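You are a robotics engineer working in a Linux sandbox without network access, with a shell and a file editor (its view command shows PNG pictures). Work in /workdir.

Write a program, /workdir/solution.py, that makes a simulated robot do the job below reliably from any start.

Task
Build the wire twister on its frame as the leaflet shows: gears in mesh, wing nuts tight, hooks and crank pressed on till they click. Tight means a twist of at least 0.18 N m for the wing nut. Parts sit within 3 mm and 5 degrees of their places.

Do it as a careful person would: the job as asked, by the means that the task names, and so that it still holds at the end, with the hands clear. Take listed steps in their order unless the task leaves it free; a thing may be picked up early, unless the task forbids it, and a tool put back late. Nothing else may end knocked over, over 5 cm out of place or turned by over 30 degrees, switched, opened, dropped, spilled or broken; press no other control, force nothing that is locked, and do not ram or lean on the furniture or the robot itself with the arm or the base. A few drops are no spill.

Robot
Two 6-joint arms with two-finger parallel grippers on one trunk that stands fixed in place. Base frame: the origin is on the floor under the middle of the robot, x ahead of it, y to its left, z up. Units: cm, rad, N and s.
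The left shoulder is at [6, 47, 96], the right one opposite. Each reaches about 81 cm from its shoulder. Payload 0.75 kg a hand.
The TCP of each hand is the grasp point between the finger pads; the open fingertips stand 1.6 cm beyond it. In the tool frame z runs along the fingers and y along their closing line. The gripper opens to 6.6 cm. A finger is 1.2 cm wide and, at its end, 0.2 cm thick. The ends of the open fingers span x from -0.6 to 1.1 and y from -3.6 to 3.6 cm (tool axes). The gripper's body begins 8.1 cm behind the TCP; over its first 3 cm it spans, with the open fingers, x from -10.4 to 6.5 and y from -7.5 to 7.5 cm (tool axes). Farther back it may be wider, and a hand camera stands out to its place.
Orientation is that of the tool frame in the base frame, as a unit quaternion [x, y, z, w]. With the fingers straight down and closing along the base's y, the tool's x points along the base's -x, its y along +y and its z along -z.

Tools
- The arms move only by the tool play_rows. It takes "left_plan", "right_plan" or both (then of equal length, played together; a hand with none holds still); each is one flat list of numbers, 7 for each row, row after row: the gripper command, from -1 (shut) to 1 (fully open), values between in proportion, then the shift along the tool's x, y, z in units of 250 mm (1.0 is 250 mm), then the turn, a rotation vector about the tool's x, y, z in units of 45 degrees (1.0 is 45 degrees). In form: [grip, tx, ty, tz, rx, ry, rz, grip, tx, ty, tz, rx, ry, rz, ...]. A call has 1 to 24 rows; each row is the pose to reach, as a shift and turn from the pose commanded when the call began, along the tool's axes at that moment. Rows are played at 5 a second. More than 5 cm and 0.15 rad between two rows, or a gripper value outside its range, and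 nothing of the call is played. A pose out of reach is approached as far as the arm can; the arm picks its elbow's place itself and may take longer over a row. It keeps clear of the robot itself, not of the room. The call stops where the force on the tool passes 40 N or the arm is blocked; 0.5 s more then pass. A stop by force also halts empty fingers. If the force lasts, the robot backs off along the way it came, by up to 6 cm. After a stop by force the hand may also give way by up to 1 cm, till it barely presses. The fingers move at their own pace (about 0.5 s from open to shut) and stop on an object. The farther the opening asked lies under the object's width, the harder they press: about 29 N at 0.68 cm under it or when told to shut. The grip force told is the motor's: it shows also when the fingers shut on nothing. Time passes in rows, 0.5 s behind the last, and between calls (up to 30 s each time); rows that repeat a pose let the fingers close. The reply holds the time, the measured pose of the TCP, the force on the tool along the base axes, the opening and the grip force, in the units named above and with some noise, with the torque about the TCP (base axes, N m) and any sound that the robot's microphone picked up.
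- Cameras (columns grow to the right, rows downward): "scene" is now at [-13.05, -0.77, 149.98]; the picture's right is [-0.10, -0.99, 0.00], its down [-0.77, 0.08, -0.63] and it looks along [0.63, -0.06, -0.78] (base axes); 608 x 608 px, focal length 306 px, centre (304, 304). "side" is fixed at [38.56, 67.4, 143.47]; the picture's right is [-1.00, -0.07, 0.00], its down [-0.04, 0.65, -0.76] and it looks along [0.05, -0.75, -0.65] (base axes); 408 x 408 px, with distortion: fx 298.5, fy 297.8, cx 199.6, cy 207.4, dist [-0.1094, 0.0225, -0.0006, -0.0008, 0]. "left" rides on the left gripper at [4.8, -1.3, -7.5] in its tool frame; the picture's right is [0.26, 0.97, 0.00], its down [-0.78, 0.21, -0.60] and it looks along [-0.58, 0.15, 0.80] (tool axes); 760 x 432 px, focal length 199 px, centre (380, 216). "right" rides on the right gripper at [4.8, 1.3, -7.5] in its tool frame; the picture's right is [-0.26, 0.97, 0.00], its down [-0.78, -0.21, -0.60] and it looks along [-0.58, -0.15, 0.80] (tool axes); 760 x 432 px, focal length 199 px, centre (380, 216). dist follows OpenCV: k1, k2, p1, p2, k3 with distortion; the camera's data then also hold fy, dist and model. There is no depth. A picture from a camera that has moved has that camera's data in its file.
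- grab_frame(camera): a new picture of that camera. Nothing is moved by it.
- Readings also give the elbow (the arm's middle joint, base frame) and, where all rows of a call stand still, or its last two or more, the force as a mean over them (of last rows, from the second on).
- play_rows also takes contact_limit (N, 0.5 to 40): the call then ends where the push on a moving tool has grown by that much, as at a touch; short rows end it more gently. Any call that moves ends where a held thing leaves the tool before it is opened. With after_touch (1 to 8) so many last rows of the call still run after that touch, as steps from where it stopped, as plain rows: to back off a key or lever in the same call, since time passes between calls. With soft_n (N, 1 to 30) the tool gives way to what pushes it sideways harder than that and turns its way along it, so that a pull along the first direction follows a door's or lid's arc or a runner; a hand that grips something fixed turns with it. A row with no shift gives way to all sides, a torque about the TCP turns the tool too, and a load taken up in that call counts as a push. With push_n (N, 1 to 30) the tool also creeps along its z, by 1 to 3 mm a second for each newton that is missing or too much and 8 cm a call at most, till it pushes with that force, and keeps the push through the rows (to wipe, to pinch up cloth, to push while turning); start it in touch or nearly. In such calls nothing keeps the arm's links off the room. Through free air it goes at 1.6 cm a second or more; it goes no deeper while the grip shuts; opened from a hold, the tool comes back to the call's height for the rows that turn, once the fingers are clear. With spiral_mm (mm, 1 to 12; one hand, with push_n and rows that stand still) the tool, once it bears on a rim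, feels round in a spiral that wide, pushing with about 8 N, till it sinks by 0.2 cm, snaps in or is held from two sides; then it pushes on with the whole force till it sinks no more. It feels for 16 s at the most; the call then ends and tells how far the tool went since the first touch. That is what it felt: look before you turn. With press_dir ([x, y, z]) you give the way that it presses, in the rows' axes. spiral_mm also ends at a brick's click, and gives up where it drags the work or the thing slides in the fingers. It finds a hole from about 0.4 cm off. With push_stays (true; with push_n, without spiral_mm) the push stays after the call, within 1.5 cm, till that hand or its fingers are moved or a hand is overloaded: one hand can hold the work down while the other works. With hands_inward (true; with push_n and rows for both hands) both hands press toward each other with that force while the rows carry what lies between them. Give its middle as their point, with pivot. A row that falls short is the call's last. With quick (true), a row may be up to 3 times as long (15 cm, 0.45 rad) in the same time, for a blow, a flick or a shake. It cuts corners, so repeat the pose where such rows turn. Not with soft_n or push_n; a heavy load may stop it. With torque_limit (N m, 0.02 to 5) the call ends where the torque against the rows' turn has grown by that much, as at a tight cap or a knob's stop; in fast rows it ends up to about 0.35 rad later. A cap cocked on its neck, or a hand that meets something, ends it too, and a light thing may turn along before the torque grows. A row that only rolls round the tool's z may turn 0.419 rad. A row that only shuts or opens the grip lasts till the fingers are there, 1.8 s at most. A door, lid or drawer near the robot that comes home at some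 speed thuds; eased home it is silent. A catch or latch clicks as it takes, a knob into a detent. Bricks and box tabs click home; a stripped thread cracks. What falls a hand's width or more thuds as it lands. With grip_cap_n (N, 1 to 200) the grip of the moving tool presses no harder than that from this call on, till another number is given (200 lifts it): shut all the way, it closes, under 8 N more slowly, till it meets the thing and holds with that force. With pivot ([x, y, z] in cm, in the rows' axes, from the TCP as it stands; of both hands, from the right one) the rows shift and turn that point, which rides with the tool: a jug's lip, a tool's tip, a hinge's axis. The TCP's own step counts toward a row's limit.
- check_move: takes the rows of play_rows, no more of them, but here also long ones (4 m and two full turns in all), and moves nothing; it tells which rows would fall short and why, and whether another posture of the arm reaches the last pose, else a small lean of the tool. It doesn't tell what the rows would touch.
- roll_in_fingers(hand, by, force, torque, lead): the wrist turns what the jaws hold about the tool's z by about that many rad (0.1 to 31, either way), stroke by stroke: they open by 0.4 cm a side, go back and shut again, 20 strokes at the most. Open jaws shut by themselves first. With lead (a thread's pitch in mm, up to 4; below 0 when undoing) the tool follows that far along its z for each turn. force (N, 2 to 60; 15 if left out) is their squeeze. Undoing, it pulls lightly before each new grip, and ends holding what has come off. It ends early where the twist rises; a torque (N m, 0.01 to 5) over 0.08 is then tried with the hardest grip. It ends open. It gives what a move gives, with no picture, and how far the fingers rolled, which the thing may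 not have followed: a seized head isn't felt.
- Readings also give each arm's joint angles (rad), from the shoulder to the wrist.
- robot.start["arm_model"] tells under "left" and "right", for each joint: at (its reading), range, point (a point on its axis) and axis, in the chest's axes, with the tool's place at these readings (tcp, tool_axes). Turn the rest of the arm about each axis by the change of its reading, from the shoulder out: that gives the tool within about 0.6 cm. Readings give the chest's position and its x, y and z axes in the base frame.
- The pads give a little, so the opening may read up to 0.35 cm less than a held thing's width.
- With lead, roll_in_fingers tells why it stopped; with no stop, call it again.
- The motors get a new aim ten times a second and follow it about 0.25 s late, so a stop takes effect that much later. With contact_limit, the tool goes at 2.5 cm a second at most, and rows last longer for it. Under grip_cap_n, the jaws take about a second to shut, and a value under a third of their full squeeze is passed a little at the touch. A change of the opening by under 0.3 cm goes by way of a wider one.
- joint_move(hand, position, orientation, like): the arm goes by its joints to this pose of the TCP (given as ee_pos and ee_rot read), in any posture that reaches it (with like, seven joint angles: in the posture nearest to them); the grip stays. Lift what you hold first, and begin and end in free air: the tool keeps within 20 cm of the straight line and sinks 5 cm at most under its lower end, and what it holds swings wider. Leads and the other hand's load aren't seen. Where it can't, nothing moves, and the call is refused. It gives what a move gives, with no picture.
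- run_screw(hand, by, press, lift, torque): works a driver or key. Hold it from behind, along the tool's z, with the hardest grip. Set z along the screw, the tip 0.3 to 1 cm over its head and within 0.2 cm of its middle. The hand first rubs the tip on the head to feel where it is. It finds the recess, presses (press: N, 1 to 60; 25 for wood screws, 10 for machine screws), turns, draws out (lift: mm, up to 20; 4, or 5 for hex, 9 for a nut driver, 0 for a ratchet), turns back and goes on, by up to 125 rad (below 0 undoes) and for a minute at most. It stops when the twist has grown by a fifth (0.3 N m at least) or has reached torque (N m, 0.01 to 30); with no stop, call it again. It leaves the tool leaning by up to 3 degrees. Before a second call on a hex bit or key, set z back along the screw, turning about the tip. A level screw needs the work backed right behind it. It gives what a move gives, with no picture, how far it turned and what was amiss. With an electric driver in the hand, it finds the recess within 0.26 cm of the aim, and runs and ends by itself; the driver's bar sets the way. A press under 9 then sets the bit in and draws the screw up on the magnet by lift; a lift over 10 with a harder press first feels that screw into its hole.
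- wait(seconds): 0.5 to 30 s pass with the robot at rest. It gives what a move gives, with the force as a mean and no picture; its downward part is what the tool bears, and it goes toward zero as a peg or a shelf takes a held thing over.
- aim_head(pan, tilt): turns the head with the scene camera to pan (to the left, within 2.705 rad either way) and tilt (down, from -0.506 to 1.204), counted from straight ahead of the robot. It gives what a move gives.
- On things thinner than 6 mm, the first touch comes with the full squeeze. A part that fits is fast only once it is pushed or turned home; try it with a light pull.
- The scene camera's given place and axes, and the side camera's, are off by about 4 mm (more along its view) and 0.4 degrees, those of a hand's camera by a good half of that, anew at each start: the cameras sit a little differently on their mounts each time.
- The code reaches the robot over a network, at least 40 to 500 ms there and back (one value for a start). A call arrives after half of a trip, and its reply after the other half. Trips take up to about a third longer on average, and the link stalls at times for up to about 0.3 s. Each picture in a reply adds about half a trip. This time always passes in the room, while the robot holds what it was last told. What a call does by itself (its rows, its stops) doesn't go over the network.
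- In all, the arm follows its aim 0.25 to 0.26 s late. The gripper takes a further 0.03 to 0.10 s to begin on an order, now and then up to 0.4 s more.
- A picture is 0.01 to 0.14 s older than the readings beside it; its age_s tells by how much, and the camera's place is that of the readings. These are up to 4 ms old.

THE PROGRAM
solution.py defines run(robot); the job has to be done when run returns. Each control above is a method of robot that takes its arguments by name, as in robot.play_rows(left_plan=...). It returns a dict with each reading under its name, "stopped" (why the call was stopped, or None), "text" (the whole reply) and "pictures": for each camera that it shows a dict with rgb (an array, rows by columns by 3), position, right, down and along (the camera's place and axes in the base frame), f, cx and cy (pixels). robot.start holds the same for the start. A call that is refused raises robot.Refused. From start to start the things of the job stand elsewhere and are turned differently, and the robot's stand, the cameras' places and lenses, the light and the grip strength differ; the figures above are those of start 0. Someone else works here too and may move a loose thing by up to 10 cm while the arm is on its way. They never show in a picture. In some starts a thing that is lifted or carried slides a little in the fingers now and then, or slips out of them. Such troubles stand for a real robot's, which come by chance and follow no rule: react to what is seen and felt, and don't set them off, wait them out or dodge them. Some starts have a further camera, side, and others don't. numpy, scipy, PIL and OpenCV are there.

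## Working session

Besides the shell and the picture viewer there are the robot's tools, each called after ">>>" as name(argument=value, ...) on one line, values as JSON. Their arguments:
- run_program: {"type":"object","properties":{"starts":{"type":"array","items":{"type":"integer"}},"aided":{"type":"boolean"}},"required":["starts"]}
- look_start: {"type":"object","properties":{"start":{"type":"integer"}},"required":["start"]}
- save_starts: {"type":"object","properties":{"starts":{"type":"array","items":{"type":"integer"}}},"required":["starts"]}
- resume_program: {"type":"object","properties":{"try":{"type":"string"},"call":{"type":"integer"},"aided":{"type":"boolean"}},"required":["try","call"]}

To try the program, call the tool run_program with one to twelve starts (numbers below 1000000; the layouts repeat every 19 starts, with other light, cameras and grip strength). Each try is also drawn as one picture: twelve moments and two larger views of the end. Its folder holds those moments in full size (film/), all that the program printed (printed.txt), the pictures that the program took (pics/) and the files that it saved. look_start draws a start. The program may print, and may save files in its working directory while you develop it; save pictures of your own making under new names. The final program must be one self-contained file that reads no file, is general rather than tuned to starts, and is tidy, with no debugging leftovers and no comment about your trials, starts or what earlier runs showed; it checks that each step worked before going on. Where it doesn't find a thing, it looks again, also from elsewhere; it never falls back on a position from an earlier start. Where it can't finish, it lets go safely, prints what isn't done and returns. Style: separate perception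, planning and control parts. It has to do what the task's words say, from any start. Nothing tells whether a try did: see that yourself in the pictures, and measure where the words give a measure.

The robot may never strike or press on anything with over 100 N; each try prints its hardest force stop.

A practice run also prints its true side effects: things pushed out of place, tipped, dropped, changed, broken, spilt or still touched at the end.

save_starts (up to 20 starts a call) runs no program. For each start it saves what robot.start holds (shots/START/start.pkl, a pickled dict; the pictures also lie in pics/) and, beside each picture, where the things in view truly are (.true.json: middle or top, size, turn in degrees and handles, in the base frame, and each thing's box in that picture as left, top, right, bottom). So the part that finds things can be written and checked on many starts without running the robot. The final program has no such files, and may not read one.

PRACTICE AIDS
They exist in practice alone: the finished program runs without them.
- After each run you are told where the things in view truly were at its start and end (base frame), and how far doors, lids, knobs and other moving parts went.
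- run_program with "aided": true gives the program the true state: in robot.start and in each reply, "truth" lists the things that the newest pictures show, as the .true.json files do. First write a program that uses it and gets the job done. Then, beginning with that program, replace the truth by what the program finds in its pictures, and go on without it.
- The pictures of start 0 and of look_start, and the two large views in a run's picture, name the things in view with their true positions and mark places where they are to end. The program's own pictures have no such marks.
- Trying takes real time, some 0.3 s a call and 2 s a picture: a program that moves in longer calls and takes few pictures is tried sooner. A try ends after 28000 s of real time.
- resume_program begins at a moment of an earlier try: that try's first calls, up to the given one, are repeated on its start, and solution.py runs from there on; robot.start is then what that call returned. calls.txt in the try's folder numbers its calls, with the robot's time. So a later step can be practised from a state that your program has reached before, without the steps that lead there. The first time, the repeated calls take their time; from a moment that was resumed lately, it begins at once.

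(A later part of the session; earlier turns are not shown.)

```bash
cd /workdir && cat src/h_control.py && cat /tmp/x_inject.py && cat dev.py
```

```text
# ======================================================================================
# Control: one soft arm
# ======================================================================================

class Arm:
    """Moves the true tool along given poses, making up for the sag and friction of the joints."""
    SAG = np.array([0, 0.045, 0.022, 0.025, 0.025, 0])  # rad for each metre of gravity lever
    FRICTION = np.array([0.002, 0.004, 0.0075, 0.0025, 0.003, 0.0025])  # rad of lag
    LOAD_FRICTION = np.array([0, 0.022, 0, 0, 0, 0])  # more lag for each metre of gravity lever
    STIFFNESS = np.array([75, 280, 300, 65, 70, 30])  # N m / rad
    MAX_ROWS = 24

    def __init__(self, robot, side):
        self.robot, self.side = robot, side
        self.model = ArmModel(side)
        self.grip = FULL_OPENING
        self.clicked = False
        self.extra_lag = np.zeros((2, 6))  # learnt, for each joint turning up and turning down
        self.take_in(robot.start)
        self.lose_aim()
        self.model.mounts.append(inverse(self.read) @ camera_pose(robot.start["pictures"][side]))

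    def take_in(self, reply):
        self.reply = reply
        self.joints = np.array(reply[f"{self.side}_joint angles"])[[0, 1, 3, 4, 5, 6]] * JOINT_SIGNS[self.side]
        self.read = pose(reply[f"{self.side}_ee_pos"], Rotation.from_quat(reply[f"{self.side}_ee_rot"]).as_matrix())
        self.opening = reply[f"{self.side}_opening"]
        self.clicked |= "snap" in reply["text"] or "click" in reply["text"]
        if reply["stopped"] or "out of reach" in reply["text"]:
            self.lose_aim()

    def lose_aim(self):
        """The commanded pose is kept by dead reckoning; after a stop it can only be guessed."""
        self.aim, self.aim_is_known = self.aim_for(solve_joints(self.side, self.read)), False

    @property
    def tool(self):
        return self.model.correction(self.joints) @ self.read

    def shoot(self):
        picture = self.robot.grab_frame(camera=self.side)["pictures"][self.side]
        if len(self.model.mounts) < 8:
            self.model.mounts.append(inverse(self.read) @ camera_pose(picture))
        return Shot(self.model, picture, self.joints, self.opening)

    def aim_for(self, joints, heading=np.zeros(6), push=None):
        """The pose to command so that joints that turn this way come to these readings and push so."""
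        levers = gravity_levers(joints)
        lag = self.FRICTION + self.LOAD_FRICTION * np.abs(levers) + np.where(heading > 0, *self.extra_lag)
        aim = joints - self.SAG * levers + heading * lag
        if push is not None:
            aim = aim + jacobian(joints)[:3].T @ push / 100 / self.STIFFNESS
        return forward(self.side, aim)

    def play(self, aims, **options):
        """Commands these poses, five a second, with further ones where a step is too long."""
        aims = list(aims)
        while aims:
            plan, last = [], self.aim
            while aims and len(plan) < 7 * self.MAX_ROWS:
                change = difference(aims[0], last)
                count = int(max(np.linalg.norm(change[:3]) / 4.8, np.linalg.norm(change[3:]) / 0.145)) + 1
                last = aims.pop(0) if count == 1 else nudged(last, change / count)
                step = inverse(self.aim) @ last
                plan += [2 * self.grip / FULL_OPENING - 1, *(step[:3, 3] / 25), *(turn_vector(step) / (np.pi / 4))]
            reply = self.robot.play_rows(**{f"{self.side}_plan": [float(value) for value in plan]}, **options)
            self.aim = last
            self.take_in(reply)
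            if reply["stopped"]:
                return False
        return True

    def trace(self, path, pushes=None, dwell=2, **options):
        """Follows a list of joint readings. Without pushes the joints are left relaxed at its end."""
        aims, heading, last = [], np.zeros(6), solve_joints(self.side, self.read)
        for index, joints in enumerate(path):
            heading = np.clip(heading + (joints - last) / 0.001, -1, 1)
            aims.append(self.aim_for(joints, heading, None if pushes is None else pushes[index]))
            last = joints
        aims += aims[-1:] * dwell
        if pushes is None:
            aims.append(self.aim_for(last))
        return self.play(aims, **options), heading

    def move(self, *goals, step=2.5, **options):
        """Goes through these true poses on straight lines."""
        poses = [tool for start, end in zip((self.tool,) + goals, goals) for tool in straight(start, end, step)]
        return self.trace([self.model.joints_for(tool) for tool in poses], **options)[0]

    def rise(self, passing_height, extra=0.0):
        """Goes straight up to the height that the rule asks for."""
        lack = passing_height(self.tool) - self.tool[2, 3] + extra
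        if lack > 0.3:
            self.move(raised(self.tool, lack))

    def travel(self, goal, passing_height, step=3.5):
        """Goes to the goal, passing at the height that the rule asks for."""
        if not self.aim_is_known:
            self.rise(passing_height, 2.0)
            self.jump(raised(self.tool, 2))
        if not self.trace(plan_route(self.model, self.tool, goal, passing_height, step))[0]:
            raise Setback(f"the {self.side} arm was stopped on its way")

    def jump(self, goal):
        """Goes to a pose in free air by the robot's own joint move, which also resets the aim."""
        aim = self.aim_for(self.model.joints_for(goal))
        like = np.insert(solve_joints(self.side, aim) * JOINT_SIGNS[self.side], 2, 0)
        try:
            reply = self.robot.joint_move(hand=self.side, position=aim[:3, 3].tolist(), like=like.tolist(),
                                          orientation=Rotation.from_matrix(aim[:3, :3]).as_quat().tolist())
        except self.robot.Refused:
            return False
        self.aim, self.aim_is_known = aim, True
        self.take_in(reply)
        return True

    def miss(self, goal):
        return difference(goal, self.tool)

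    def height_over(self, goal):
        return -self.miss(goal)[2]

    def settle(self, goal, level=0.08, height=0.2, tries=4):
        """Steps toward a pose close by till the tool is within these distances of it."""
        for tried in range(tries + 1):
            miss = self.miss(goal)
            if np.linalg.norm(miss[:2]) < level and abs(miss[2]) < height and np.linalg.norm(miss[3:]) < 0.8 * DEG:
                return True
            if tried == tries:
                break
            start, target = solve_joints(self.side, self.read), self.model.joints_for(goal)
            count = int(np.linalg.norm(miss[:3]) / 0.7) + 1
            free, heading = self.trace([start + share * (target - start) for share in eased(count)])
            if not free:
                return False
            short = (target - solve_joints(self.side, self.read)) * heading
            for row, sign in enumerate((1, -1)):
                self.extra_lag[row] += 0.2 * np.clip(short, -0.006, 0.006) * (heading * sign > 0.5)
            self.extra_lag = np.clip(self.extra_lag, -0.01, 0.012)
        return False

    def lower(self, goal, force, step=0.25, dwell=3):
        """Goes slowly to a pose below, and ends pressing down with this force."""
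        path = [self.model.joints_for(tool) for tool in straight(self.tool, goal, step)]
        rise = np.arange(1, int(force / 2.5) + 2)
        pushes = [0 * UP] * len(path) + [-force * UP * share for share in rise / rise[-1]]
        return self.trace(path + path[-1:] * len(rise), pushes, dwell)[0]

    def wiggle(self, middle, radius, force, twist=0.0, pivot=None):
        """Rubs round a pose while pressing down, and turns to and fro about an upright through the pivot."""
        pivot = middle[:3, 3] if pivot is None else pivot
        path, pushes = [], []
        for index in range(1, 19):
            share, along = min(index / 2, 1, (18 - index) / 2), about_z(index * np.pi / 4)
            swung = spun(middle, pivot, twist * np.sin(index * np.pi / 9))
            path.append(self.model.joints_for(shifted(swung, share * radius * along[:, 0])))
            pushes.append(force * (0.3 * share * along[:, 1] - UP))
        return self.trace(path, pushes)[0]

    def relax(self):
        self.trace([solve_joints(self.side, self.read)], dwell=0)

    def set_grip(self, opening):
        self.grip = float(np.clip(opening, 0, FULL_OPENING))
        self.play([self.aim] * 2)


# ======================================================================================
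# Control: the hand in touch with the work
# ======================================================================================

class Hand(Arm):
    """An arm that fits parts. A seat is the tool's pose when the part that it holds is home."""
    DRAG_LIFT = 6.5  # N; somewhat less than the frame weighs
    DRAG_PUSH = 12.0

    def holds(self, width, tolerance=0.5):
        return self.grip == 0 and abs(self.opening - width + 0.1) < tolerance

    def enter(self, seat, depth, twist=0.0, pivot=None):
        """Lowers the held part into the mouth of its place; returns whether it has found its way in."""
        self.settle(raised(seat, depth + 0.4), 0.08, 0.25, 5)
        note("mouth miss", self.miss(raised(seat, depth + 0.4)))
        self.lower(raised(seat, depth - 0.25), 1.0)
        note("lowered", self.miss(raised(seat, depth)))
        for radius in (0.1, 0.2):
            if self.height_over(seat) > depth - 0.22:
                self.wiggle(raised(seat, self.height_over(seat) - 0.15), radius, 1.5, twist, pivot)
                note("rubbed", self.miss(raised(seat, depth)))
        return self.height_over(seat) <= depth - 0.22

    def slide_in(self, seat, depth, twist=0.0, pivot=None):
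        """Lowers the held part into or onto its place; returns whether it got there."""
        if not self.enter(seat, depth, min(twist, 1.5 * DEG), pivot):
            return False
        self.lower(seat, 1.5)
        note("pressed", self.miss(seat))
        for radius in (0.05, 0.12):
            if self.height_over(seat) > 0.2:
                self.wiggle(raised(seat, self.height_over(seat) - 0.2), radius, 2.5, twist, pivot)
                self.lower(seat, 2)
                note("wiggled", self.miss(seat))
        return self.height_over(seat) < 0.5

    def snap_on(self, seat, depth):
        """Presses the held part on till it clicks, harder only where it is nearly home; returns whether it clicked."""
        self.clicked = False
        if self.slide_in(seat, depth):
            for force in (3, 6, 10, 15, 20, 25):
                if self.clicked or not self.lower(seat, force) or self.height_over(seat) > 0.35:
                    break
                note("pressed", force, self.miss(seat), self.opening)
        return self.clicked

    def start_thread(self, seat, pivot):
        """Sets the held wing nut on its stud and turns it till the thread takes; returns whether it sits there."""
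        self.settle(raised(seat, NUTS.depth + 0.45), 0.06, 0.25, 8)
        self.lower(raised(seat, NUTS.depth - 0.25), 1.5)
        note("on stud", self.miss(seat))
        resting = raised(seat, self.height_over(seat) - 0.1)
        path = [self.model.joints_for(spun(resting, pivot, -angle)) for angle in NUTS.swing * eased(10)]
        self.trace(path, [-2 * UP] * len(path))
        note("swung", self.miss(spun(seat, pivot, -NUTS.swing)))
        return self.height_over(seat) < NUTS.depth + 0.35

    def drag(self, goal):
        """Slides what the hand holds over the table, easing its weight and learning the push that this takes."""
        stage, lift, push, under_way = self.tool, self.DRAG_LIFT, 8 * unit(self.miss(goal)[:3] * LEVEL), False
        for _ in range(int(spacing(stage, goal) / 2.4) + 6):
            if spacing(self.tool, goal) < 1.2:
                break
            start, stage = stage, between(stage, goal, min(1, 2.4 / (spacing(stage, goal) + 1e-6)))
            taking_up = [] if under_way else [(start, lift * up * UP + on * push)
                                              for up, on in ((0.5, 0), (1, 0.3), (1, 0.65), (1, 1), (1, 1))]
            steps = taking_up + [(tool, lift * UP + push) for tool in straight(start, stage, 0.5) + [stage] * 3]
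            under_way = self.play([self.aim_for(self.model.joints_for(tool), push=force) for tool, force in steps])
            note("drawn", self.miss(stage), push, lift, self.opening)
            if under_way:
                push = push + 0.8 * self.miss(stage)[:3] * LEVEL
                push = push * min(1, self.DRAG_PUSH / np.linalg.norm(push))
            else:
                self.aim = self.read
                stage, lift = shifted(goal, -self.miss(goal)[:3] * LEVEL), min(lift + 1.5, 11)
        self.relax()

    def let_go(self, transfer):
        """Opens the fingers, and draws them off till they are clear of the part and of what it sits on."""
        kind = transfer.part.kind
        self.relax()
        self.set_grip(transfer.width + SPARE_OPENING)
        self.move(transfer.drawn_back(self.tool, max(3.0, max(kind.height, kind.depth) - kind.tips + 1)), step=1.2)


class Fork:
    """Turns a wing nut by its wings, with a finger on either side of its hub."""
    WIDE, NARROW = 5.2, 2.4  # the openings at which the fingers pass the wings, and push them
    PLAY = 48 * DEG  # the roll from square to the wings till the fingers meet them
    SNUG, TIGHT = 0.125, 0.25  # N m; tight is well over what is asked

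    def __init__(self, hand, place):
        self.hand, self.position = hand, place[:3, 3].copy()
        self.azimuth, self.tilt = bearing(hand.side, self.position), fork_tilt(hand.model, self.position, 24 * DEG)
        if self.tilt is None:
            raise Setback("the wing nut is out of reach")
        self.roll = wrap(self.azimuth - yaw_of(place) + 45 * DEG, np.pi) - 45 * DEG

    def tool(self, roll):
        return fork_pose(self.position, self.azimuth, self.tilt, roll)

    def sweep(self, end, step, **options):
        """Rolls to this angle; returns whether it got there unhindered."""
        rolls = self.roll + (end - self.roll) * eased(int(abs(end - self.roll) / step) + 1)
        self.roll = end
        return self.hand.trace([self.hand.model.joints_for(self.tool(roll)) for roll in rolls], **options)[0]

    def approach(self):
        self.hand.grip = self.WIDE
        above = raised(self.tool(self.roll), 2.5)
        self.hand.travel(above, at_least(above[2, 3]))

    def engage(self):
        ready = self.hand.settle(self.tool(self.roll), 0.15, 0.3, 6)
        if ready:
            self.hand.set_grip(self.NARROW)
        return ready

    def withdraw(self):
        """Lifts the fingers off; returns whether the last sweep had ended at its twist."""
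        firm = "torque" in str(self.hand.reply["stopped"])
        note("fork", self.roll / DEG, self.hand.miss(self.tool(self.roll)), self.hand.reply[self.hand.side + "_moment"][2])
        self.hand.set_grip(self.WIDE)
        self.hand.move(raised(self.hand.tool, 3.5))
        return firm

    def run_down(self, lowest):
        """Turns the nut, half a turn at a stroke; returns whether it has become snug."""
        self.approach()
        for _ in range(16):
            square = self.roll
            if not (self.engage() and self.sweep(np.pi / 2 + self.PLAY / 2, 0.12, torque_limit=self.SNUG)):
                break
            sunk = THREAD_PITCH * max(self.roll - square - self.PLAY, 0) / (2 * np.pi)
            self.position[2] = max(self.position[2] - sunk, lowest)
            self.hand.set_grip(self.WIDE)
            self.sweep(self.roll - self.PLAY - np.pi, 0.14)
        return self.withdraw()

    def draw_tight(self):
        """Turns the snug nut slowly on; returns whether it has become tight."""
        self.approach()
        if self.engage() and self.sweep(self.roll + self.PLAY / 2, 0.13):
            self.sweep(self.roll + self.PLAY / 2 + 30 * DEG, 0.05, torque_limit=self.TIGHT)
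        return self.withdraw()



_carry = Job.carry; _RNG = []; _DONE = set(); _ODDS = {BUSHES: .4, SMALL_GEARS: .7, HOOKS: .7}
def _drop_carry(job, place, height):
    slot, tr = SLOTS[len(job.done)], job.carried; hand = job.hands[tr.side]
    if not _RNG: _RNG.append(np.random.default_rng(int(abs(hand.robot.start["left_ee_pos"][0]) * 100) + 1))
    rng = _RNG[0]
    if slot not in _DONE and place[2, 3] > job.bench.table + .5:
        _DONE.add(slot)
        if rng.random() < _ODDS.get(slot.kind, .95) and hand.holds(tr.width):
            goal = raised(place @ inverse(tr.held), height); rule = just_clear(job.bench, tr.load())
            share = rng.choice([0, rng.uniform(.25, .6), rng.uniform(.6, .95), 1], p=[.15, .3, .35, .2])
            tool = between(hand.tool, goal, share); kick = 0
            if rng.random() < .5 and slot.kind is not COVERS:
                for k in (-40, -30, 30, -20, 20):
                    t = tool @ pose(rotation=about_y(-k * DEG))
                    if posture_cost(hand.model, raised(t, 3)) < 1 and t[2, 2] < -.68: tool, kick = t, k; break
            if share: tool = raised(tool, max(0, rule(tool) - tool[2, 3]))
            way = unit((goal - hand.tool)[:3, 3] * LEVEL)
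            hand.travel(within_reach(hand.model, tool), rule, 2.5)
            note("INJECT", slot.name, share, kick, (hand.tool @ tr.held)[:3, 3])
            hand.grip = tr.width + 1.6; hand.move(within_reach(hand.model, shifted(hand.tool, 1.5 * way * (0 < share < 1) + 1.0 * UP)), step=1.5)
            hand.move(raised(hand.tool, 2.5)); hand.set_grip(0)
    return _carry(job, place, height)
Job.carry = _drop_carry


# ---------------- development hooks (not part of the final program) ----------------
import resource as _res, pickle as _pk, traceback as _tb, time as _time
np.set_printoptions(precision=2, suppress=True, linewidth=220)
_LOG = open("log.txt", "w"); _N = [0, 0]; _JOB = []; _SHOTS = []; _MOVES = []; _TRUTH = []; _ALL = []; RESUME = None; STOP = 99
def _fmt(a):
    if isinstance(a, np.ndarray) and a.shape == (6,): return "[%.1f %.1f %.1f mm %.1f %.1f %.1f deg]" % (*(a[:3] * 10), *(a[3:] / DEG))
    if isinstance(a, (float, np.floating)): return "%.2f" % a
    if isinstance(a, (list, tuple)): return "(" + " ".join(map(_fmt, a)) + ")"
    return str(a)
def note(*a, draw=None):
    tag = ""
    if draw is not None:
        shape, view, place = draw; _N[1] += 1; tag = " #%d" % _N[1]
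        uv, _ = view.normals(*seen_contour(shape, inverse(view.camera) @ place))
        h = int(np.clip(np.abs(uv - np.median(uv, 0)).max() + 16, 40, 160)); c = np.clip(np.median(uv, 0), 0, view.image.shape[1::-1]).round().astype(int); o = c - h; s = 240 / (2 * h)
        im = cv2.copyMakeBorder(np.clip(view.image, 0, 255).astype("u1")[..., ::-1], 200, 200, 200, 200, 0)[o[1] + 200:o[1] + 200 + 2 * h, o[0] + 200:o[0] + 200 + 2 * h]
        im = cv2.resize((255 * (im / 255.) ** .8).astype("u1"), (240, 240), interpolation=cv2.INTER_CUBIC)
        for p, ok in zip(uv, view.shows(uv)):
            x, y = ((p - o) * s).astype(int)
            if 0 <= x < 240 and 0 <= y < 240: im[y:y + 2, x:x + 1] = (255, 0, 255) if ok else (255, 255, 0)
        im = im[::-1, ::-1].copy(); cv2.putText(im, "%d %s" % (_N[1], a[0]), (2, 12), 0, .42, (0, 255, 255), 1); cv2.imwrite("d%03d.png" % _N[1], im)
        _SHOTS.append(dict(n=_N[1], tag=a[0], shape=shape.name, place=place, camera=view.camera, call=getattr(view, "call", None), side=getattr(view, "side", None), opening=getattr(view, "opening", None)))
        near = [t for t in _TRUTH if "centre" in t and np.linalg.norm(np.array(t["centre"][:2]) - place[:2, 3]) < 2 and shape.name.split()[-1] in t["name"]]
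        if near: t = near[0]; tag += " T(%.1f %.1f %.1f mm yaw %.0f tilt %s)" % (*(10 * (np.r_[t["centre"][:2], t["foot_top_z"][0]] - place[:3, 3])), wrap(t["yaw"] * DEG - yaw_of(place), shape.period or 1e-6) / DEG, t["tilt"])
    _LOG.write("c%d " % _N[0] + " ".join(map(_fmt, a)) + tag + "\n"); _LOG.flush()
class _Counted:
    def __init__(s, r): s._r = r; s.start = r.start; s.Refused = r.Refused
    def __getattr__(s, k):
        f = getattr(s._r, k)
        def g(**kw):
            _N[0] += 1; r = f(**kw)
            extra = [l for l in r.get("text", "").split("\n") if l and not l.startswith(("left_", "right_", "chest", "head", "time", "truth", "stops so far")) and "joints allow" not in l and k != "grab_frame"]
            if r.get("truth"):
                _TRUTH[:] = r["truth"]; _ALL.append((_N[0], r["truth"]))
            if extra: note("  TEXT", k, " | ".join(extra)[:400])
            if "pictures" in r and k == "grab_frame":
                for p in r["pictures"].values(): p["call"] = _N[0]
            return r
        return g
_view = Shot.view
def _shot_view(s):
    v = _view(s); v.call, v.side, v.opening = s.picture.get("call"), s.model.side, s.opening; return v
Shot.view = _shot_view
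_trace = Arm.trace
def _tr(s, path, pushes=None, dwell=2, **k):
    q0 = solve_joints(s.side, s.read); r = _trace(s, path, pushes, dwell, **k)
    _MOVES.append(dict(call=_N[0], side=s.side, q0=q0, target=path[-1], n=len(path), q=solve_joints(s.side, s.read), heading=r[1], push=None if pushes is None else pushes[-1], lag=s.extra_lag.copy(), aim=solve_joints(s.side, s.aim), t=s.reply["time"]))
    return r
Arm.trace = _tr
_init = Job.__init__
def _jinit(s, robot): _JOB.append(s); _init(s, robot)
Job.__init__ = _jinit
import io as _io
_CONST = {id(v): k for k, v in list(globals().items()) if isinstance(v, (Kind, Shape))}; _CONST.update({id(v): 'SLOTS[%d]' % i for i, v in enumerate(SLOTS)})
_CLS = {k: v for k, v in list(globals().items()) if isinstance(v, type) and v.__module__ == Job.__module__}
class _P(_pk.Pickler):
    def persistent_id(s, o):
        if isinstance(o, _Counted): return "robot"
        if isinstance(o, type) and _CLS.get(o.__name__) is o: return o.__name__
        return _CONST.get(id(o))
def _save(job, index):
    for a in job.hands.values(): a.reply = {k: v for k, v in a.reply.items() if k != "pictures"}
    with open("ck%02d.pkl" % index, "wb") as f: _P(f).dump((_N[0], index, job.__dict__))
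    note("CHECKPOINT", index, "t=%.0f cpu=%.0f rss=%d" % (max(a.reply["time"] for a in job.hands.values()), _time.process_time(), _res.getrusage(0).ru_maxrss / 1000))
def _load(robot, blob):
    class U(_pk.Unpickler):
        def persistent_load(s, k): return robot if k == "robot" else eval(k)
    return U(_io.BytesIO(blob)).load()
def _resumed(robot):
    import base64, zlib
    _N[0], index, state = _load(robot, zlib.decompress(base64.b64decode(RESUME)))
    job = Job.__new__(Job); job.__dict__.update(state); _JOB.append(job)
    return job, index + 1
def _run(robot):
    job, first = _resumed(robot) if RESUME else (Job(robot), 0)
    try:
        for index, (step, *arguments) in enumerate(job.steps()):
            if first <= index <= STOP:
                step(*arguments); _save(job, index)
    except (Setback, DeadEnd) as e: note("GAVE UP", e); print("Giving up:", e)
    if STOP == 99: job.leave()
def run(robot):
    try:
        (globals().get("experiment") or _run)(_Counted(robot))
    except Exception:
        note(_tb.format_exc()); print(_tb.format_exc()[-300:])
    finally:
        j = _JOB[0]
        _pk.dump(dict(truth=_ALL, shots=_SHOTS, moves=_MOVES, frame=j.bench.frame, models={k: (a.model.errors, a.model.mounts) for k, a in j.hands.items()}), open("dev.pkl", "wb"))

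def brief(arm, look=True):
    if not look: return ""
    arm.shoot(); near = arm.tool[:2, 3]
    return " ".join("%s %s %s z%s" % (n, t["centre"][:2], t["yaw"], t["foot_top_z"][0]) for n, r in (("nut", 4), ("cover", 14)) for t in _TRUTH if n in t["name"] and np.linalg.norm(np.array(t["centre"][:2]) - near) < r)
```

```bash
cd /workdir && cat src/a_geometry.py | sed -n 1,213p
```

```text
"""Builds the wire twister of the leaflet on its frame.

The program has five parts: geometry (poses, arm kinematics, shapes of the kit), perception,
planning, control and the job itself. Units are cm, rad, N and s. A pose is a 4 x 4 matrix.
"""
import contextlib
import functools
import itertools
from dataclasses import dataclass, field

import cv2
import numpy as np
from scipy.optimize import least_squares
from scipy.spatial.transform import Rotation

# ======================================================================================
# Geometry: poses
# ======================================================================================

DEG = np.pi / 180
UP = np.array([0.0, 0.0, 1.0])
LEVEL = np.array([1.0, 1.0, 0.0])


class Setback(Exception):
    """A step did not work out."""


class DeadEnd(Exception):
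    """Trying again is of no use."""


def pose(position=(0, 0, 0), rotation=None):
    result = np.eye(4)
    result[:3, 3] = position
    if rotation is not None:
        result[:3, :3] = rotation
    return result


def turn(vector):
    return cv2.Rodrigues(np.array(vector, float))[0]


def turn_vector(rotation):
    return Rotation.from_matrix(rotation[:3, :3]).as_rotvec()


def about_z(angle):
    c, s = np.cos(angle), np.sin(angle)
    return np.array([[c, -s, 0], [s, c, 0], [0, 0, 1]])


def about_y(angle):
    c, s = np.cos(angle), np.sin(angle)
    return np.array([[c, 0, s], [0, 1, 0], [-s, 0, c]])


def inverse(frame):
    return pose(-frame[:3, :3].T @ frame[:3, 3], frame[:3, :3].T)


def apply(frame, points):
    return np.asarray(points, float) @ frame[:3, :3].T + frame[:3, 3]


def shifted(frame, shift):
    return pose(frame[:3, 3] + shift, frame[:3, :3])


def raised(frame, height):
    return shifted(frame, height * UP)


def backed(tool, distance):
    """The tool's pose drawn back upward, square to its closing line."""
    return shifted(tool, distance * unit(UP - tool[2, 1] * tool[:3, 1]))


def upright(frame):
    return pose(frame[:3, 3], about_z(yaw_of(frame)))


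def spun(frame, point, angle, axis=UP):
    """The pose turned about an axis through a point."""
    return pose(point, turn(angle * axis)) @ shifted(frame, -point)


def nudged(frame, change):
    """The pose shifted by change[:3] and turned about its origin by change[3:], in outer axes."""
    return pose(frame[:3, 3] + change[:3], turn(change[3:6]) @ frame[:3, :3])


def difference(goal, start):
    """The change that nudges start into goal."""
    return np.r_[goal[:3, 3] - start[:3, 3], turn_vector(goal[:3, :3] @ start[:3, :3].T)]


def between(start, end, share):
    return nudged(start, share * difference(end, start))


def yaw_of(frame):
    return np.arctan2(frame[1, 0] - frame[0, 1], frame[0, 0] + frame[1, 1])


def lean_of(frame):
    return np.arccos(np.clip(frame[2, 2], -1, 1))


def spacing(a, b):
    """Level distance between two poses."""
    return np.linalg.norm(a[:2, 3] - b[:2, 3])


def wrap(angle, period=2 * np.pi):
    return (angle + period / 2) % period - period / 2


def unit(vectors):
    return vectors / np.maximum(np.linalg.norm(vectors, axis=-1, keepdims=True), 1e-9)


def ramp(value, low, high):
    return np.clip((value - low) / (high - low), 0, 1)


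def ring(radius, height, count, centre=(0, 0)):
    angles = np.arange(count) * 2 * np.pi / count
    return np.c_[centre[0] + radius * np.cos(angles), centre[1] + radius * np.sin(angles),
                 np.full(count, height)]


# ======================================================================================
# Geometry: the arms
# ======================================================================================

SHOULDERS = {"left": np.array([6.0, 47.0, 96.0]), "right": np.array([6.0, -47.0, 96.0])}
JOINT_SIGNS = {"left": np.array([-1, 1, 1, -1, 1, -1]), "right": np.ones(6)}
UPPER_ARM = np.array([5.95, 0.0, 30.0])
FOREARM = 30.0
HAND_LENGTH = 19.97
FINGERS_DOWN = np.diag([-1.0, 1.0, -1.0])
FULL_OPENING = 6.6


def links(joints):
    """Elbow, wrist and TCP (from the shoulder), the joint axes and the tool's rotation."""
    base = about_z(joints[0])
    forearm = base @ about_y(joints[1] + joints[2])
    rolled = forearm @ about_z(joints[3])
    hand = rolled @ about_y(joints[4])
    elbow = base @ about_y(joints[1]) @ UPPER_ARM
    wrist = elbow + FOREARM * forearm[:, 2]
    points = np.array([elbow, wrist, wrist + HAND_LENGTH * hand[:, 2]])
    axes = np.array([UP, base[:, 1], base[:, 1], forearm[:, 2], rolled[:, 1], hand[:, 2]])
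    return points, axes, hand @ about_z(joints[5])


def forward(side, joints):
    points, _, rotation = links(joints)
    return pose(SHOULDERS[side] + points[2], rotation)


def jacobian(joints):
    """Shift and turn of the tool (rows) for a turn of each joint (columns)."""
    (elbow, wrist, tcp), axes, _ = links(joints)
    pivots = np.array([0 * UP, 0 * UP, elbow, wrist, wrist, wrist])
    return np.c_[np.cross(axes, tcp - pivots), axes].T


def solve_joints(side, tool):
    """Joint angles of the elbow-up posture; out of reach, the elbow is straight."""
    wrist = tool[:3, 3] - HAND_LENGTH * tool[:3, 2] - SHOULDERS[side]
    upper, offset = np.linalg.norm(UPPER_ARM), np.arctan2(UPPER_ARM[0], UPPER_ARM[2])
    bend = np.arccos(np.clip((wrist @ wrist - upper ** 2 - FOREARM ** 2) / (2 * upper * FOREARM), -1, 1))
    base = np.arctan2(wrist[1], wrist[0])
    shoulder = (np.arctan2(np.hypot(*wrist[:2]), wrist[2]) - offset
                - np.arctan2(FOREARM * np.sin(bend), upper + FOREARM * np.cos(bend)))
    rest = (about_z(base) @ about_y(shoulder + bend + offset)).T @ tool[:3, :3]
    return np.array([base, shoulder, bend + offset, np.arctan2(rest[1, 2], rest[0, 2]),
                     np.arccos(np.clip(rest[2, 2], -1, 1)), np.arctan2(rest[2, 1], -rest[2, 0])])


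def gravity_levers(joints):
    """For each joint the lever (m) with which the weight beyond it turns it."""
    (elbow, wrist, tcp), axes, _ = links(joints)
    beyond = np.array([0 * UP, (elbow + wrist) / 4 + tcp / 2, 0.4 * wrist + 0.6 * tcp - elbow,
                       tcp - wrist, tcp - wrist, 0 * UP])
    return (axes[:, 1] * beyond[:, 0] - axes[:, 0] * beyond[:, 1]) / 100


def hand_rotation(azimuth, tilt):
    """Fingers down, closing level, their tips swung out toward the azimuth by the tilt."""
    return about_z(azimuth) @ about_y(-tilt) @ FINGERS_DOWN


def azimuth_of(tool):
    return np.arctan2(-tool[0, 1], tool[1, 1])


def span(side, place):
    return np.linalg.norm(SHOULDERS[side] - place[:3, 3])


def nearer_side(place):
    return min(SHOULDERS, key=lambda side: span(side, place))


def bearing(side, point):
    return np.arctan2(point[1] - SHOULDERS[side][1], point[0] - SHOULDERS[side][0])
```

```bash
cd /workdir && cat src/d_vision.py && cat /tmp/s3.py && cat /tmp/s4.py && cat ds.py
```

```text
# ======================================================================================
# Perception: pictures, and shapes fitted to their edges
# ======================================================================================

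def camera_pose(picture):
    left, _, right = np.linalg.svd(np.column_stack([picture["right"], picture["down"], picture["along"]]))
    return pose(picture["position"], left @ right)


class View:
    """A picture, the pose of its camera, and which of its pixels show the room."""

    def __init__(self, picture, camera):
        self.camera = camera
        self.focal, self.centre = picture["f"], np.array([picture["cx"], picture["cy"]])
        self.image = cv2.GaussianBlur(np.asarray(picture["rgb"], np.float32), (0, 0), 0.6)
        self.free = np.zeros(self.image.shape[:2], np.float32)
        self.free[3:-3, 3:-3] = 1
        self._gradients, self.colours = {}, None

    def pixels(self, local):
        """Pixels of points that are given in the camera's axes."""
        return self.focal * local[..., :2] / np.maximum(local[..., 2:], 0.3) + self.centre

    def project(self, points):
        return self.pixels(apply(inverse(self.camera), points))

    def normals(self, points, tangents):
        """Pixels and unit normals of edge points that are given in the camera's axes."""
        pixels = self.pixels(points)
        along = unit(self.pixels(points + 0.01 * tangents) - pixels)
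        return pixels, along[..., ::-1] * [1, -1]

    @staticmethod
    def sample(image, pixels):
        flat = np.clip(pixels.reshape(-1, 2) - 0.5, -9, 9999).astype(np.float32)
        grid = np.resize(flat, (len(flat) // 1024 + 1, 1024, 2))
        values = cv2.remap(image, grid, None, cv2.INTER_LINEAR, borderMode=cv2.BORDER_REPLICATE)
        return values.reshape(-1, *image.shape[2:])[:len(flat)].reshape(pixels.shape[:-1] + image.shape[2:])

    def shows(self, pixels):
        return self.sample(self.free, pixels) > 0.9

    def hide(self, hulls, margin=2):
        """Blanks out convex bodies, given by their corners in the camera's axes."""
        for hull in hulls:
            outline = cv2.convexHull(np.clip(self.pixels(hull), -5000, 5000).round().astype(np.int32))
            cv2.fillConvexPoly(self.free, outline, 0)
            cv2.polylines(self.free, [outline], True, 0, 2 * margin)

    def edge_evidence(self, pixels, normals, blur=0.0):
        """From -1 to 1: whether edges with these normals pass through these pixels."""
        if blur not in self._gradients:
            dx, dy = (cv2.Sobel(self.image, -1, *order, scale=1 / 8) for order in ((1, 0), (0, 1)))
            tensor = np.dstack([(dx * dx - dy * dy).sum(2), 2 * (dx * dy).sum(2), (dx * dx + dy * dy).sum(2)])
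            tensor = cv2.GaussianBlur(tensor, (0, 0), blur) if blur else tensor
            floor = (3 + 0.03 * cv2.blur(self.image.mean(2), (9, 9))) ** 2
            self._gradients[blur] = np.ascontiguousarray(tensor[..., :2] / (tensor[..., 2] + floor)[..., None])
        double = self.sample(self._gradients[blur], pixels)
        nx, ny = normals[..., 0], normals[..., 1]
        return double[..., 0] * (nx * nx - ny * ny) + double[..., 1] * 2 * nx * ny

    def nearest_edges(self, pixels, normals, reach):
        """Along each normal the best edge within reach (px): its pixel, and a weight from 0 to 1."""
        steps = np.arange(-reach - 1, reach + 1.01, 0.5)
        profile = self.sample(self.image, pixels[:, None] + steps[:, None] * normals[:, None])
        slope = np.linalg.norm(profile[:, 2:] - profile[:, :-2], axis=2)
        before, peak, after = slope[:, :-2], slope[:, 1:-1], slope[:, 2:]
        steps = steps[2:-2]
        merit = np.sqrt(peak) * np.exp(-0.5 * (steps / reach) ** 2) * (peak >= before) * (peak >= after)
        best = np.arange(len(pixels)), merit.argmax(1)
        fraction = (before - after)[best] / np.minimum((before - 2 * peak + after)[best], -1e-6)
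        found = pixels + (steps[best[1]] + 0.25 * np.clip(fraction, -1, 1))[:, None] * normals
        weight = (merit[best] > 0) * ramp(self.edge_evidence(found, normals), 0.15, 0.7)
        return found, normals, weight * self.shows(found) * self.shows(pixels)


def seen_contour(shape, placed):
    """The contour of a shape that is placed so in a camera's axes, in those axes."""
    points, tangents = shape.contour(inverse(placed)[:3, 3])
    return apply(placed, points), tangents @ placed[:3, :3].T


def edge_scores(shape, view, place, shifts, blur=0.0, count=400):
    """How well the shape's edges agree with the picture, for each shift (base axes) of its place."""
    to_camera = inverse(view.camera)
    points, tangents = seen_contour(shape, to_camera @ place)
    stride = len(points) // count + 1
    points, tangents = points[::stride], tangents[::stride]
    pixels, normals = view.normals(points + (shifts @ to_camera[:3, :3].T)[:, None], tangents)
    shown = view.shows(pixels)
    total = np.sum(view.edge_evidence(pixels, normals, blur) * shown, axis=1)
    return total / np.maximum(shown.sum(1), 0.5 * len(points) + 1)


def edge_score(shape, view, place):
    return edge_scores(shape, view, place, np.zeros((1, 3)))[0]


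def square_grid(reach, step, axes=np.eye(3)[:2]):
    ticks = np.arange(-int(reach / step), int(reach / step) + 1) * step
    return np.array(list(itertools.product(ticks, repeat=len(axes)))) @ np.array(axes)


def best_place(shape, view, place, shifts, turns=(0,), blur=1.0):
    """The score and pose of the best among these shifts, and these turns about its own z."""
    best = -1, place
    for angle in turns:
        turned = place @ pose(rotation=about_z(angle))
        scores = edge_scores(shape, view, turned, shifts, blur, 160)
        if scores.max() > best[0]:
            best = scores.max(), shifted(turned, shifts[scores.argmax()])
    return best


def fit_edges(sights, placements, spread, start=None, reaches=(3, 2, 1.5), noise=1.0):
    """Fits parameters so that the edges of shapes fall on the edges in pictures.

    sights lists (shape, view); placements(parameters) gives each one's pose in its camera's axes.
    Each parameter is expected within its spread of zero.
    """
    spread = np.array(spread, float)
    values = np.zeros(len(spread)) if start is None else np.array(start, float)
    for reach in reaches:
        matches = []
        for (shape, view), placed in zip(sights, placements(values)):
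            points, tangents = shape.contour(inverse(placed)[:3, 3])
            pixels, normals = view.normals(apply(placed, points), tangents @ placed[:3, :3].T)
            matches.append((view, points) + view.nearest_edges(pixels, normals, reach))

        def misses(trial):
            return np.concatenate([np.sum((view.pixels(apply(placed, points)) - found) * normals, axis=1)
                                   for (view, points, found, normals, _), placed in zip(matches, placements(trial))])

        weights = np.concatenate([match[4] for match in matches]) / noise ** 2
        miss = misses(values)
        slopes = np.column_stack([(misses(values + step) - miss) / 1e-3 for step in np.diag(spread * 1e-3)])
        change = np.zeros(len(spread))
        for tolerance in reach * np.array([0.8, 0.5, 0.3, 0.25, 0.25]):
            weighted = slopes.T * (weights / (1 + ((miss + slopes @ change) / tolerance) ** 2))
            change = np.linalg.solve(weighted @ slopes + np.eye(len(spread)), -weighted @ miss - values / spread)
        values = values + change * spread
    return values


def fit_place(shape, views, place, spread, reaches=(3, 2, 1.5)):
    """The pose near the given one that suits the pictures; spread is for shift and turn."""
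    def placements(change):
        return [inverse(view.camera) @ nudged(place, change) for view in views]
    return nudged(place, fit_edges([(shape, view) for view in views], placements, spread, reaches=reaches))


import sys;sys.path.insert(0,'/workdir')
from dr import *
import copy
half=int(sys.argv[1]);rng=np.random.default_rng(half)
D=drops(('034_start44','034_start45')[half]);d=D[0];models=list(d['models'].values())
REST={BUSHES:[(0,28),(76,130),(180,181)],SLEEVES:[(0,39),(90,181)],HOOKS:[(0,35),(90,181)],NUTS:[(0,35),(98,181)],CRANKS:[(0,30),(87,181)],
 SMALL_GEARS:[(0,8),(45,80),(116,181)],CRANK_GEARS:[(0,8),(35,85),(126,181)],LARGE_GEARS:[(0,8),(29,88),(141,181)]}
def rest(kind,xy,floor,az,lean,roll):
    if kind is NUTS and lean: roll=np.pi/2
    if kind is CRANKS and lean: roll=np.pi/2*np.sign(roll)
    p=pose((0,0,0),about_z(az)@about_y(lean*DEG)@about_z(roll));o=apply(p,kind.outline)
    return shifted(p,np.r_[xy-o.mean(0)[:2],floor-o[:,2].min()])
for kind,lean in [(BUSHES,76),(BUSHES,180),(BUSHES,76),(BUSHES,0),(SLEEVES,90),(HOOKS,90),(NUTS,98),(CRANKS,87),(SMALL_GEARS,45),(SMALL_GEARS,116),(CRANK_GEARS,126),(CRANK_GEARS,35),(LARGE_GEARS,29),(LARGE_GEARS,141)]*2:
    b=copy.copy(d['bench']);b.loose=[p for p in b.loose];b.built={}
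    slot=next(s for s in SLOTS if s.kind is kind)
    if kind in MESHING: b.built={SLOTS[5]:Part(LARGE_GEARS,pose((0,0,-.8)))}
    while 1:
        if rng.random()<.3: xy=apply(b.frame,(rng.uniform(-5,5),rng.uniform(-8,5),0))[:2];floor=b.frame[2,3];things=b.pillars()
        else: xy=np.array([rng.uniform(32,66),rng.uniform(-35,30)]);floor=b.table;things=np.vstack([b.pillars(),b.snags()])
        if beside(np.r_[xy,0][None],things).min()>kind.radius+.3: break
    az=rng.uniform(-3,3);part=Part(kind,rest(kind,xy,floor,az,lean,rng.uniform(-3,3)),astray=True)
    s='%s %d at %s z%d az%d:'%(kind.shape.name,lean,xy.round(),floor,az/DEG);t=time.time()
    for n in range(6):
        b.loose.append(part)
        try: tr,final=plan_fetch(models,b,slot)
        except Setback as e: s+=' NONE';break
        b.loose.remove(part);tr.held=inverse(tr.hold);s+=' %s t%d w%.1f c%.1f'%(tr.side[0],tr.tilt/DEG,tr.width,tr.cost)
        if final: s+=' OK';break
        pl=plan_landing(d['models'][tr.side],b,tr) if tr.end is None else tr.arrival(tr.end)
        l=lean_of(pl)/DEG;s+=' ->%s%d@%s;'%('' if tr.end is None else 'R',l,pl[:2,3].round())
        l=next(r for r,top in REST[kind] if l<top);az=np.arctan2(pl[1,2],pl[0,2])
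        part=Part(kind,rest(kind,pl[:2,3],b.table,az,l,rng.uniform(-3,3)),astray=True)
    print(s,'%.0fs'%(time.time()-t),flush=True)
import sys;sys.path.insert(0,'/workdir')
from ds import *
import ds
def shots_of(run):
    d=pickle.load(open(f'runs/{run}/dev.pkl','rb'));M={}
    for s,(e,m) in d['models'].items(): M[s]=ArmModel(s);M[s].errors=e;M[s].mounts=m
    return [shot_of(f,M) for f in hand_files(run)[14:20]],d
if __name__=='__main__':
  for run in sorted(glob.glob('runs/033_start*')+glob.glob('runs/035_start4[15]')):
    run=run[5:];S,d=shots_of(run)
    g=[s for s in d['shots'] if s['shape']=='large gear' and s['tag']=='look']
    if not g: continue
    pl=g[0]['place'];out=run
    for s in S[1:3]:
        v=s.view();maps=colour_maps(v);logs=np.log(v.image+8);warm,cool,light=logs[...,0]-logs[...,1],logs[...,2]-logs[...,1],logs.mean(2)
        green = (warm < -0.08) & (warm > -0.5) & (np.abs(cool + 0.05) < 0.2) & (light > 3.9) & (v.free > 0)
        warm-=np.median(warm[green]);cool-=np.median(cool[green])
        o=''
        for name,pts in LARGE_GEAR.paint.items():
            px=v.project(apply(pl,pts));ok=v.shows(px)
            if ok.sum()<6: o='';break
            o+=' w%.2f c%.2f y%.2f G%d'%tuple(np.median(v.sample(m,px)[ok]) for m in (warm,cool,maps['yellow'],v.image[...,1].copy()))
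        if o: out+=' |'+o+' e%.2f'%locate(LARGE_GEAR,v,pl,.6,turns_of(LARGE_GEAR),1).score
    print(out.replace('0.','.'))
"""survey pictures of dev runs, with the truth of their layout"""
from off import *
import lib,io,os
def checkpoint(run,i):
    class U(pickle.Unpickler):
        def persistent_load(s,k): return None if k=='robot' else eval(k,vars(lib))
    return U(open(f'/workdir/runs/{run}/ck{i:02d}.pkl','rb')).load()[2]
NAMES={'flanged bush':BUSHES,'large gear':LARGE_GEARS,'crank gear':CRANK_GEARS,'small gear':SMALL_GEARS,'spacer sleeve':SLEEVES,'gear cover':COVERS,'wing nut':NUTS,'wire hook':HOOKS,'twister crank':CRANKS}
def layout_truth(n):
    out=[]
    for f in glob.glob(f'/workdir/shots/{n%19}/**/*.true.json',recursive=True):
        t=json.load(open(f)); t=t if isinstance(t,list) else t['things']
        for e in t:
            if 'centre' in e and not any(np.allclose(e['centre'],o['centre'],atol=.3) for o in out): out.append(e)
    return out
def hand_files(run): return [f for f in sorted(glob.glob(f'/workdir/runs/{run}/pics/*.png'),key=lambda f:int(os.path.basename(f).split('_')[0])) if ('left' in f or 'right' in f) and not os.path.basename(f).startswith('000')]
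def shot_of(f,models,opening=0):
    p=json.load(open(f[:-3]+'json'));p['rgb']=cv2.imread(f)[...,::-1];side='left' if 'left' in f else 'right';m=models[side]
    read=camera_pose(p)@inverse(m.mount()@inverse(m.mount_error()))
    return Shot(m,p,solve_joints(side,read),opening)
def survey_shots(run):
    ck=checkpoint(run,0);models={s:a.model for s,a in ck['arms'].items()};out=[]
    for f in hand_files(run)[14:]:
        s=shot_of(f,models);s.file=f
        if abs(s.tool()[2,3]-ck['bench'].table-20)>1.5: break
        out.append(s)
    return out,ck['bench']
```

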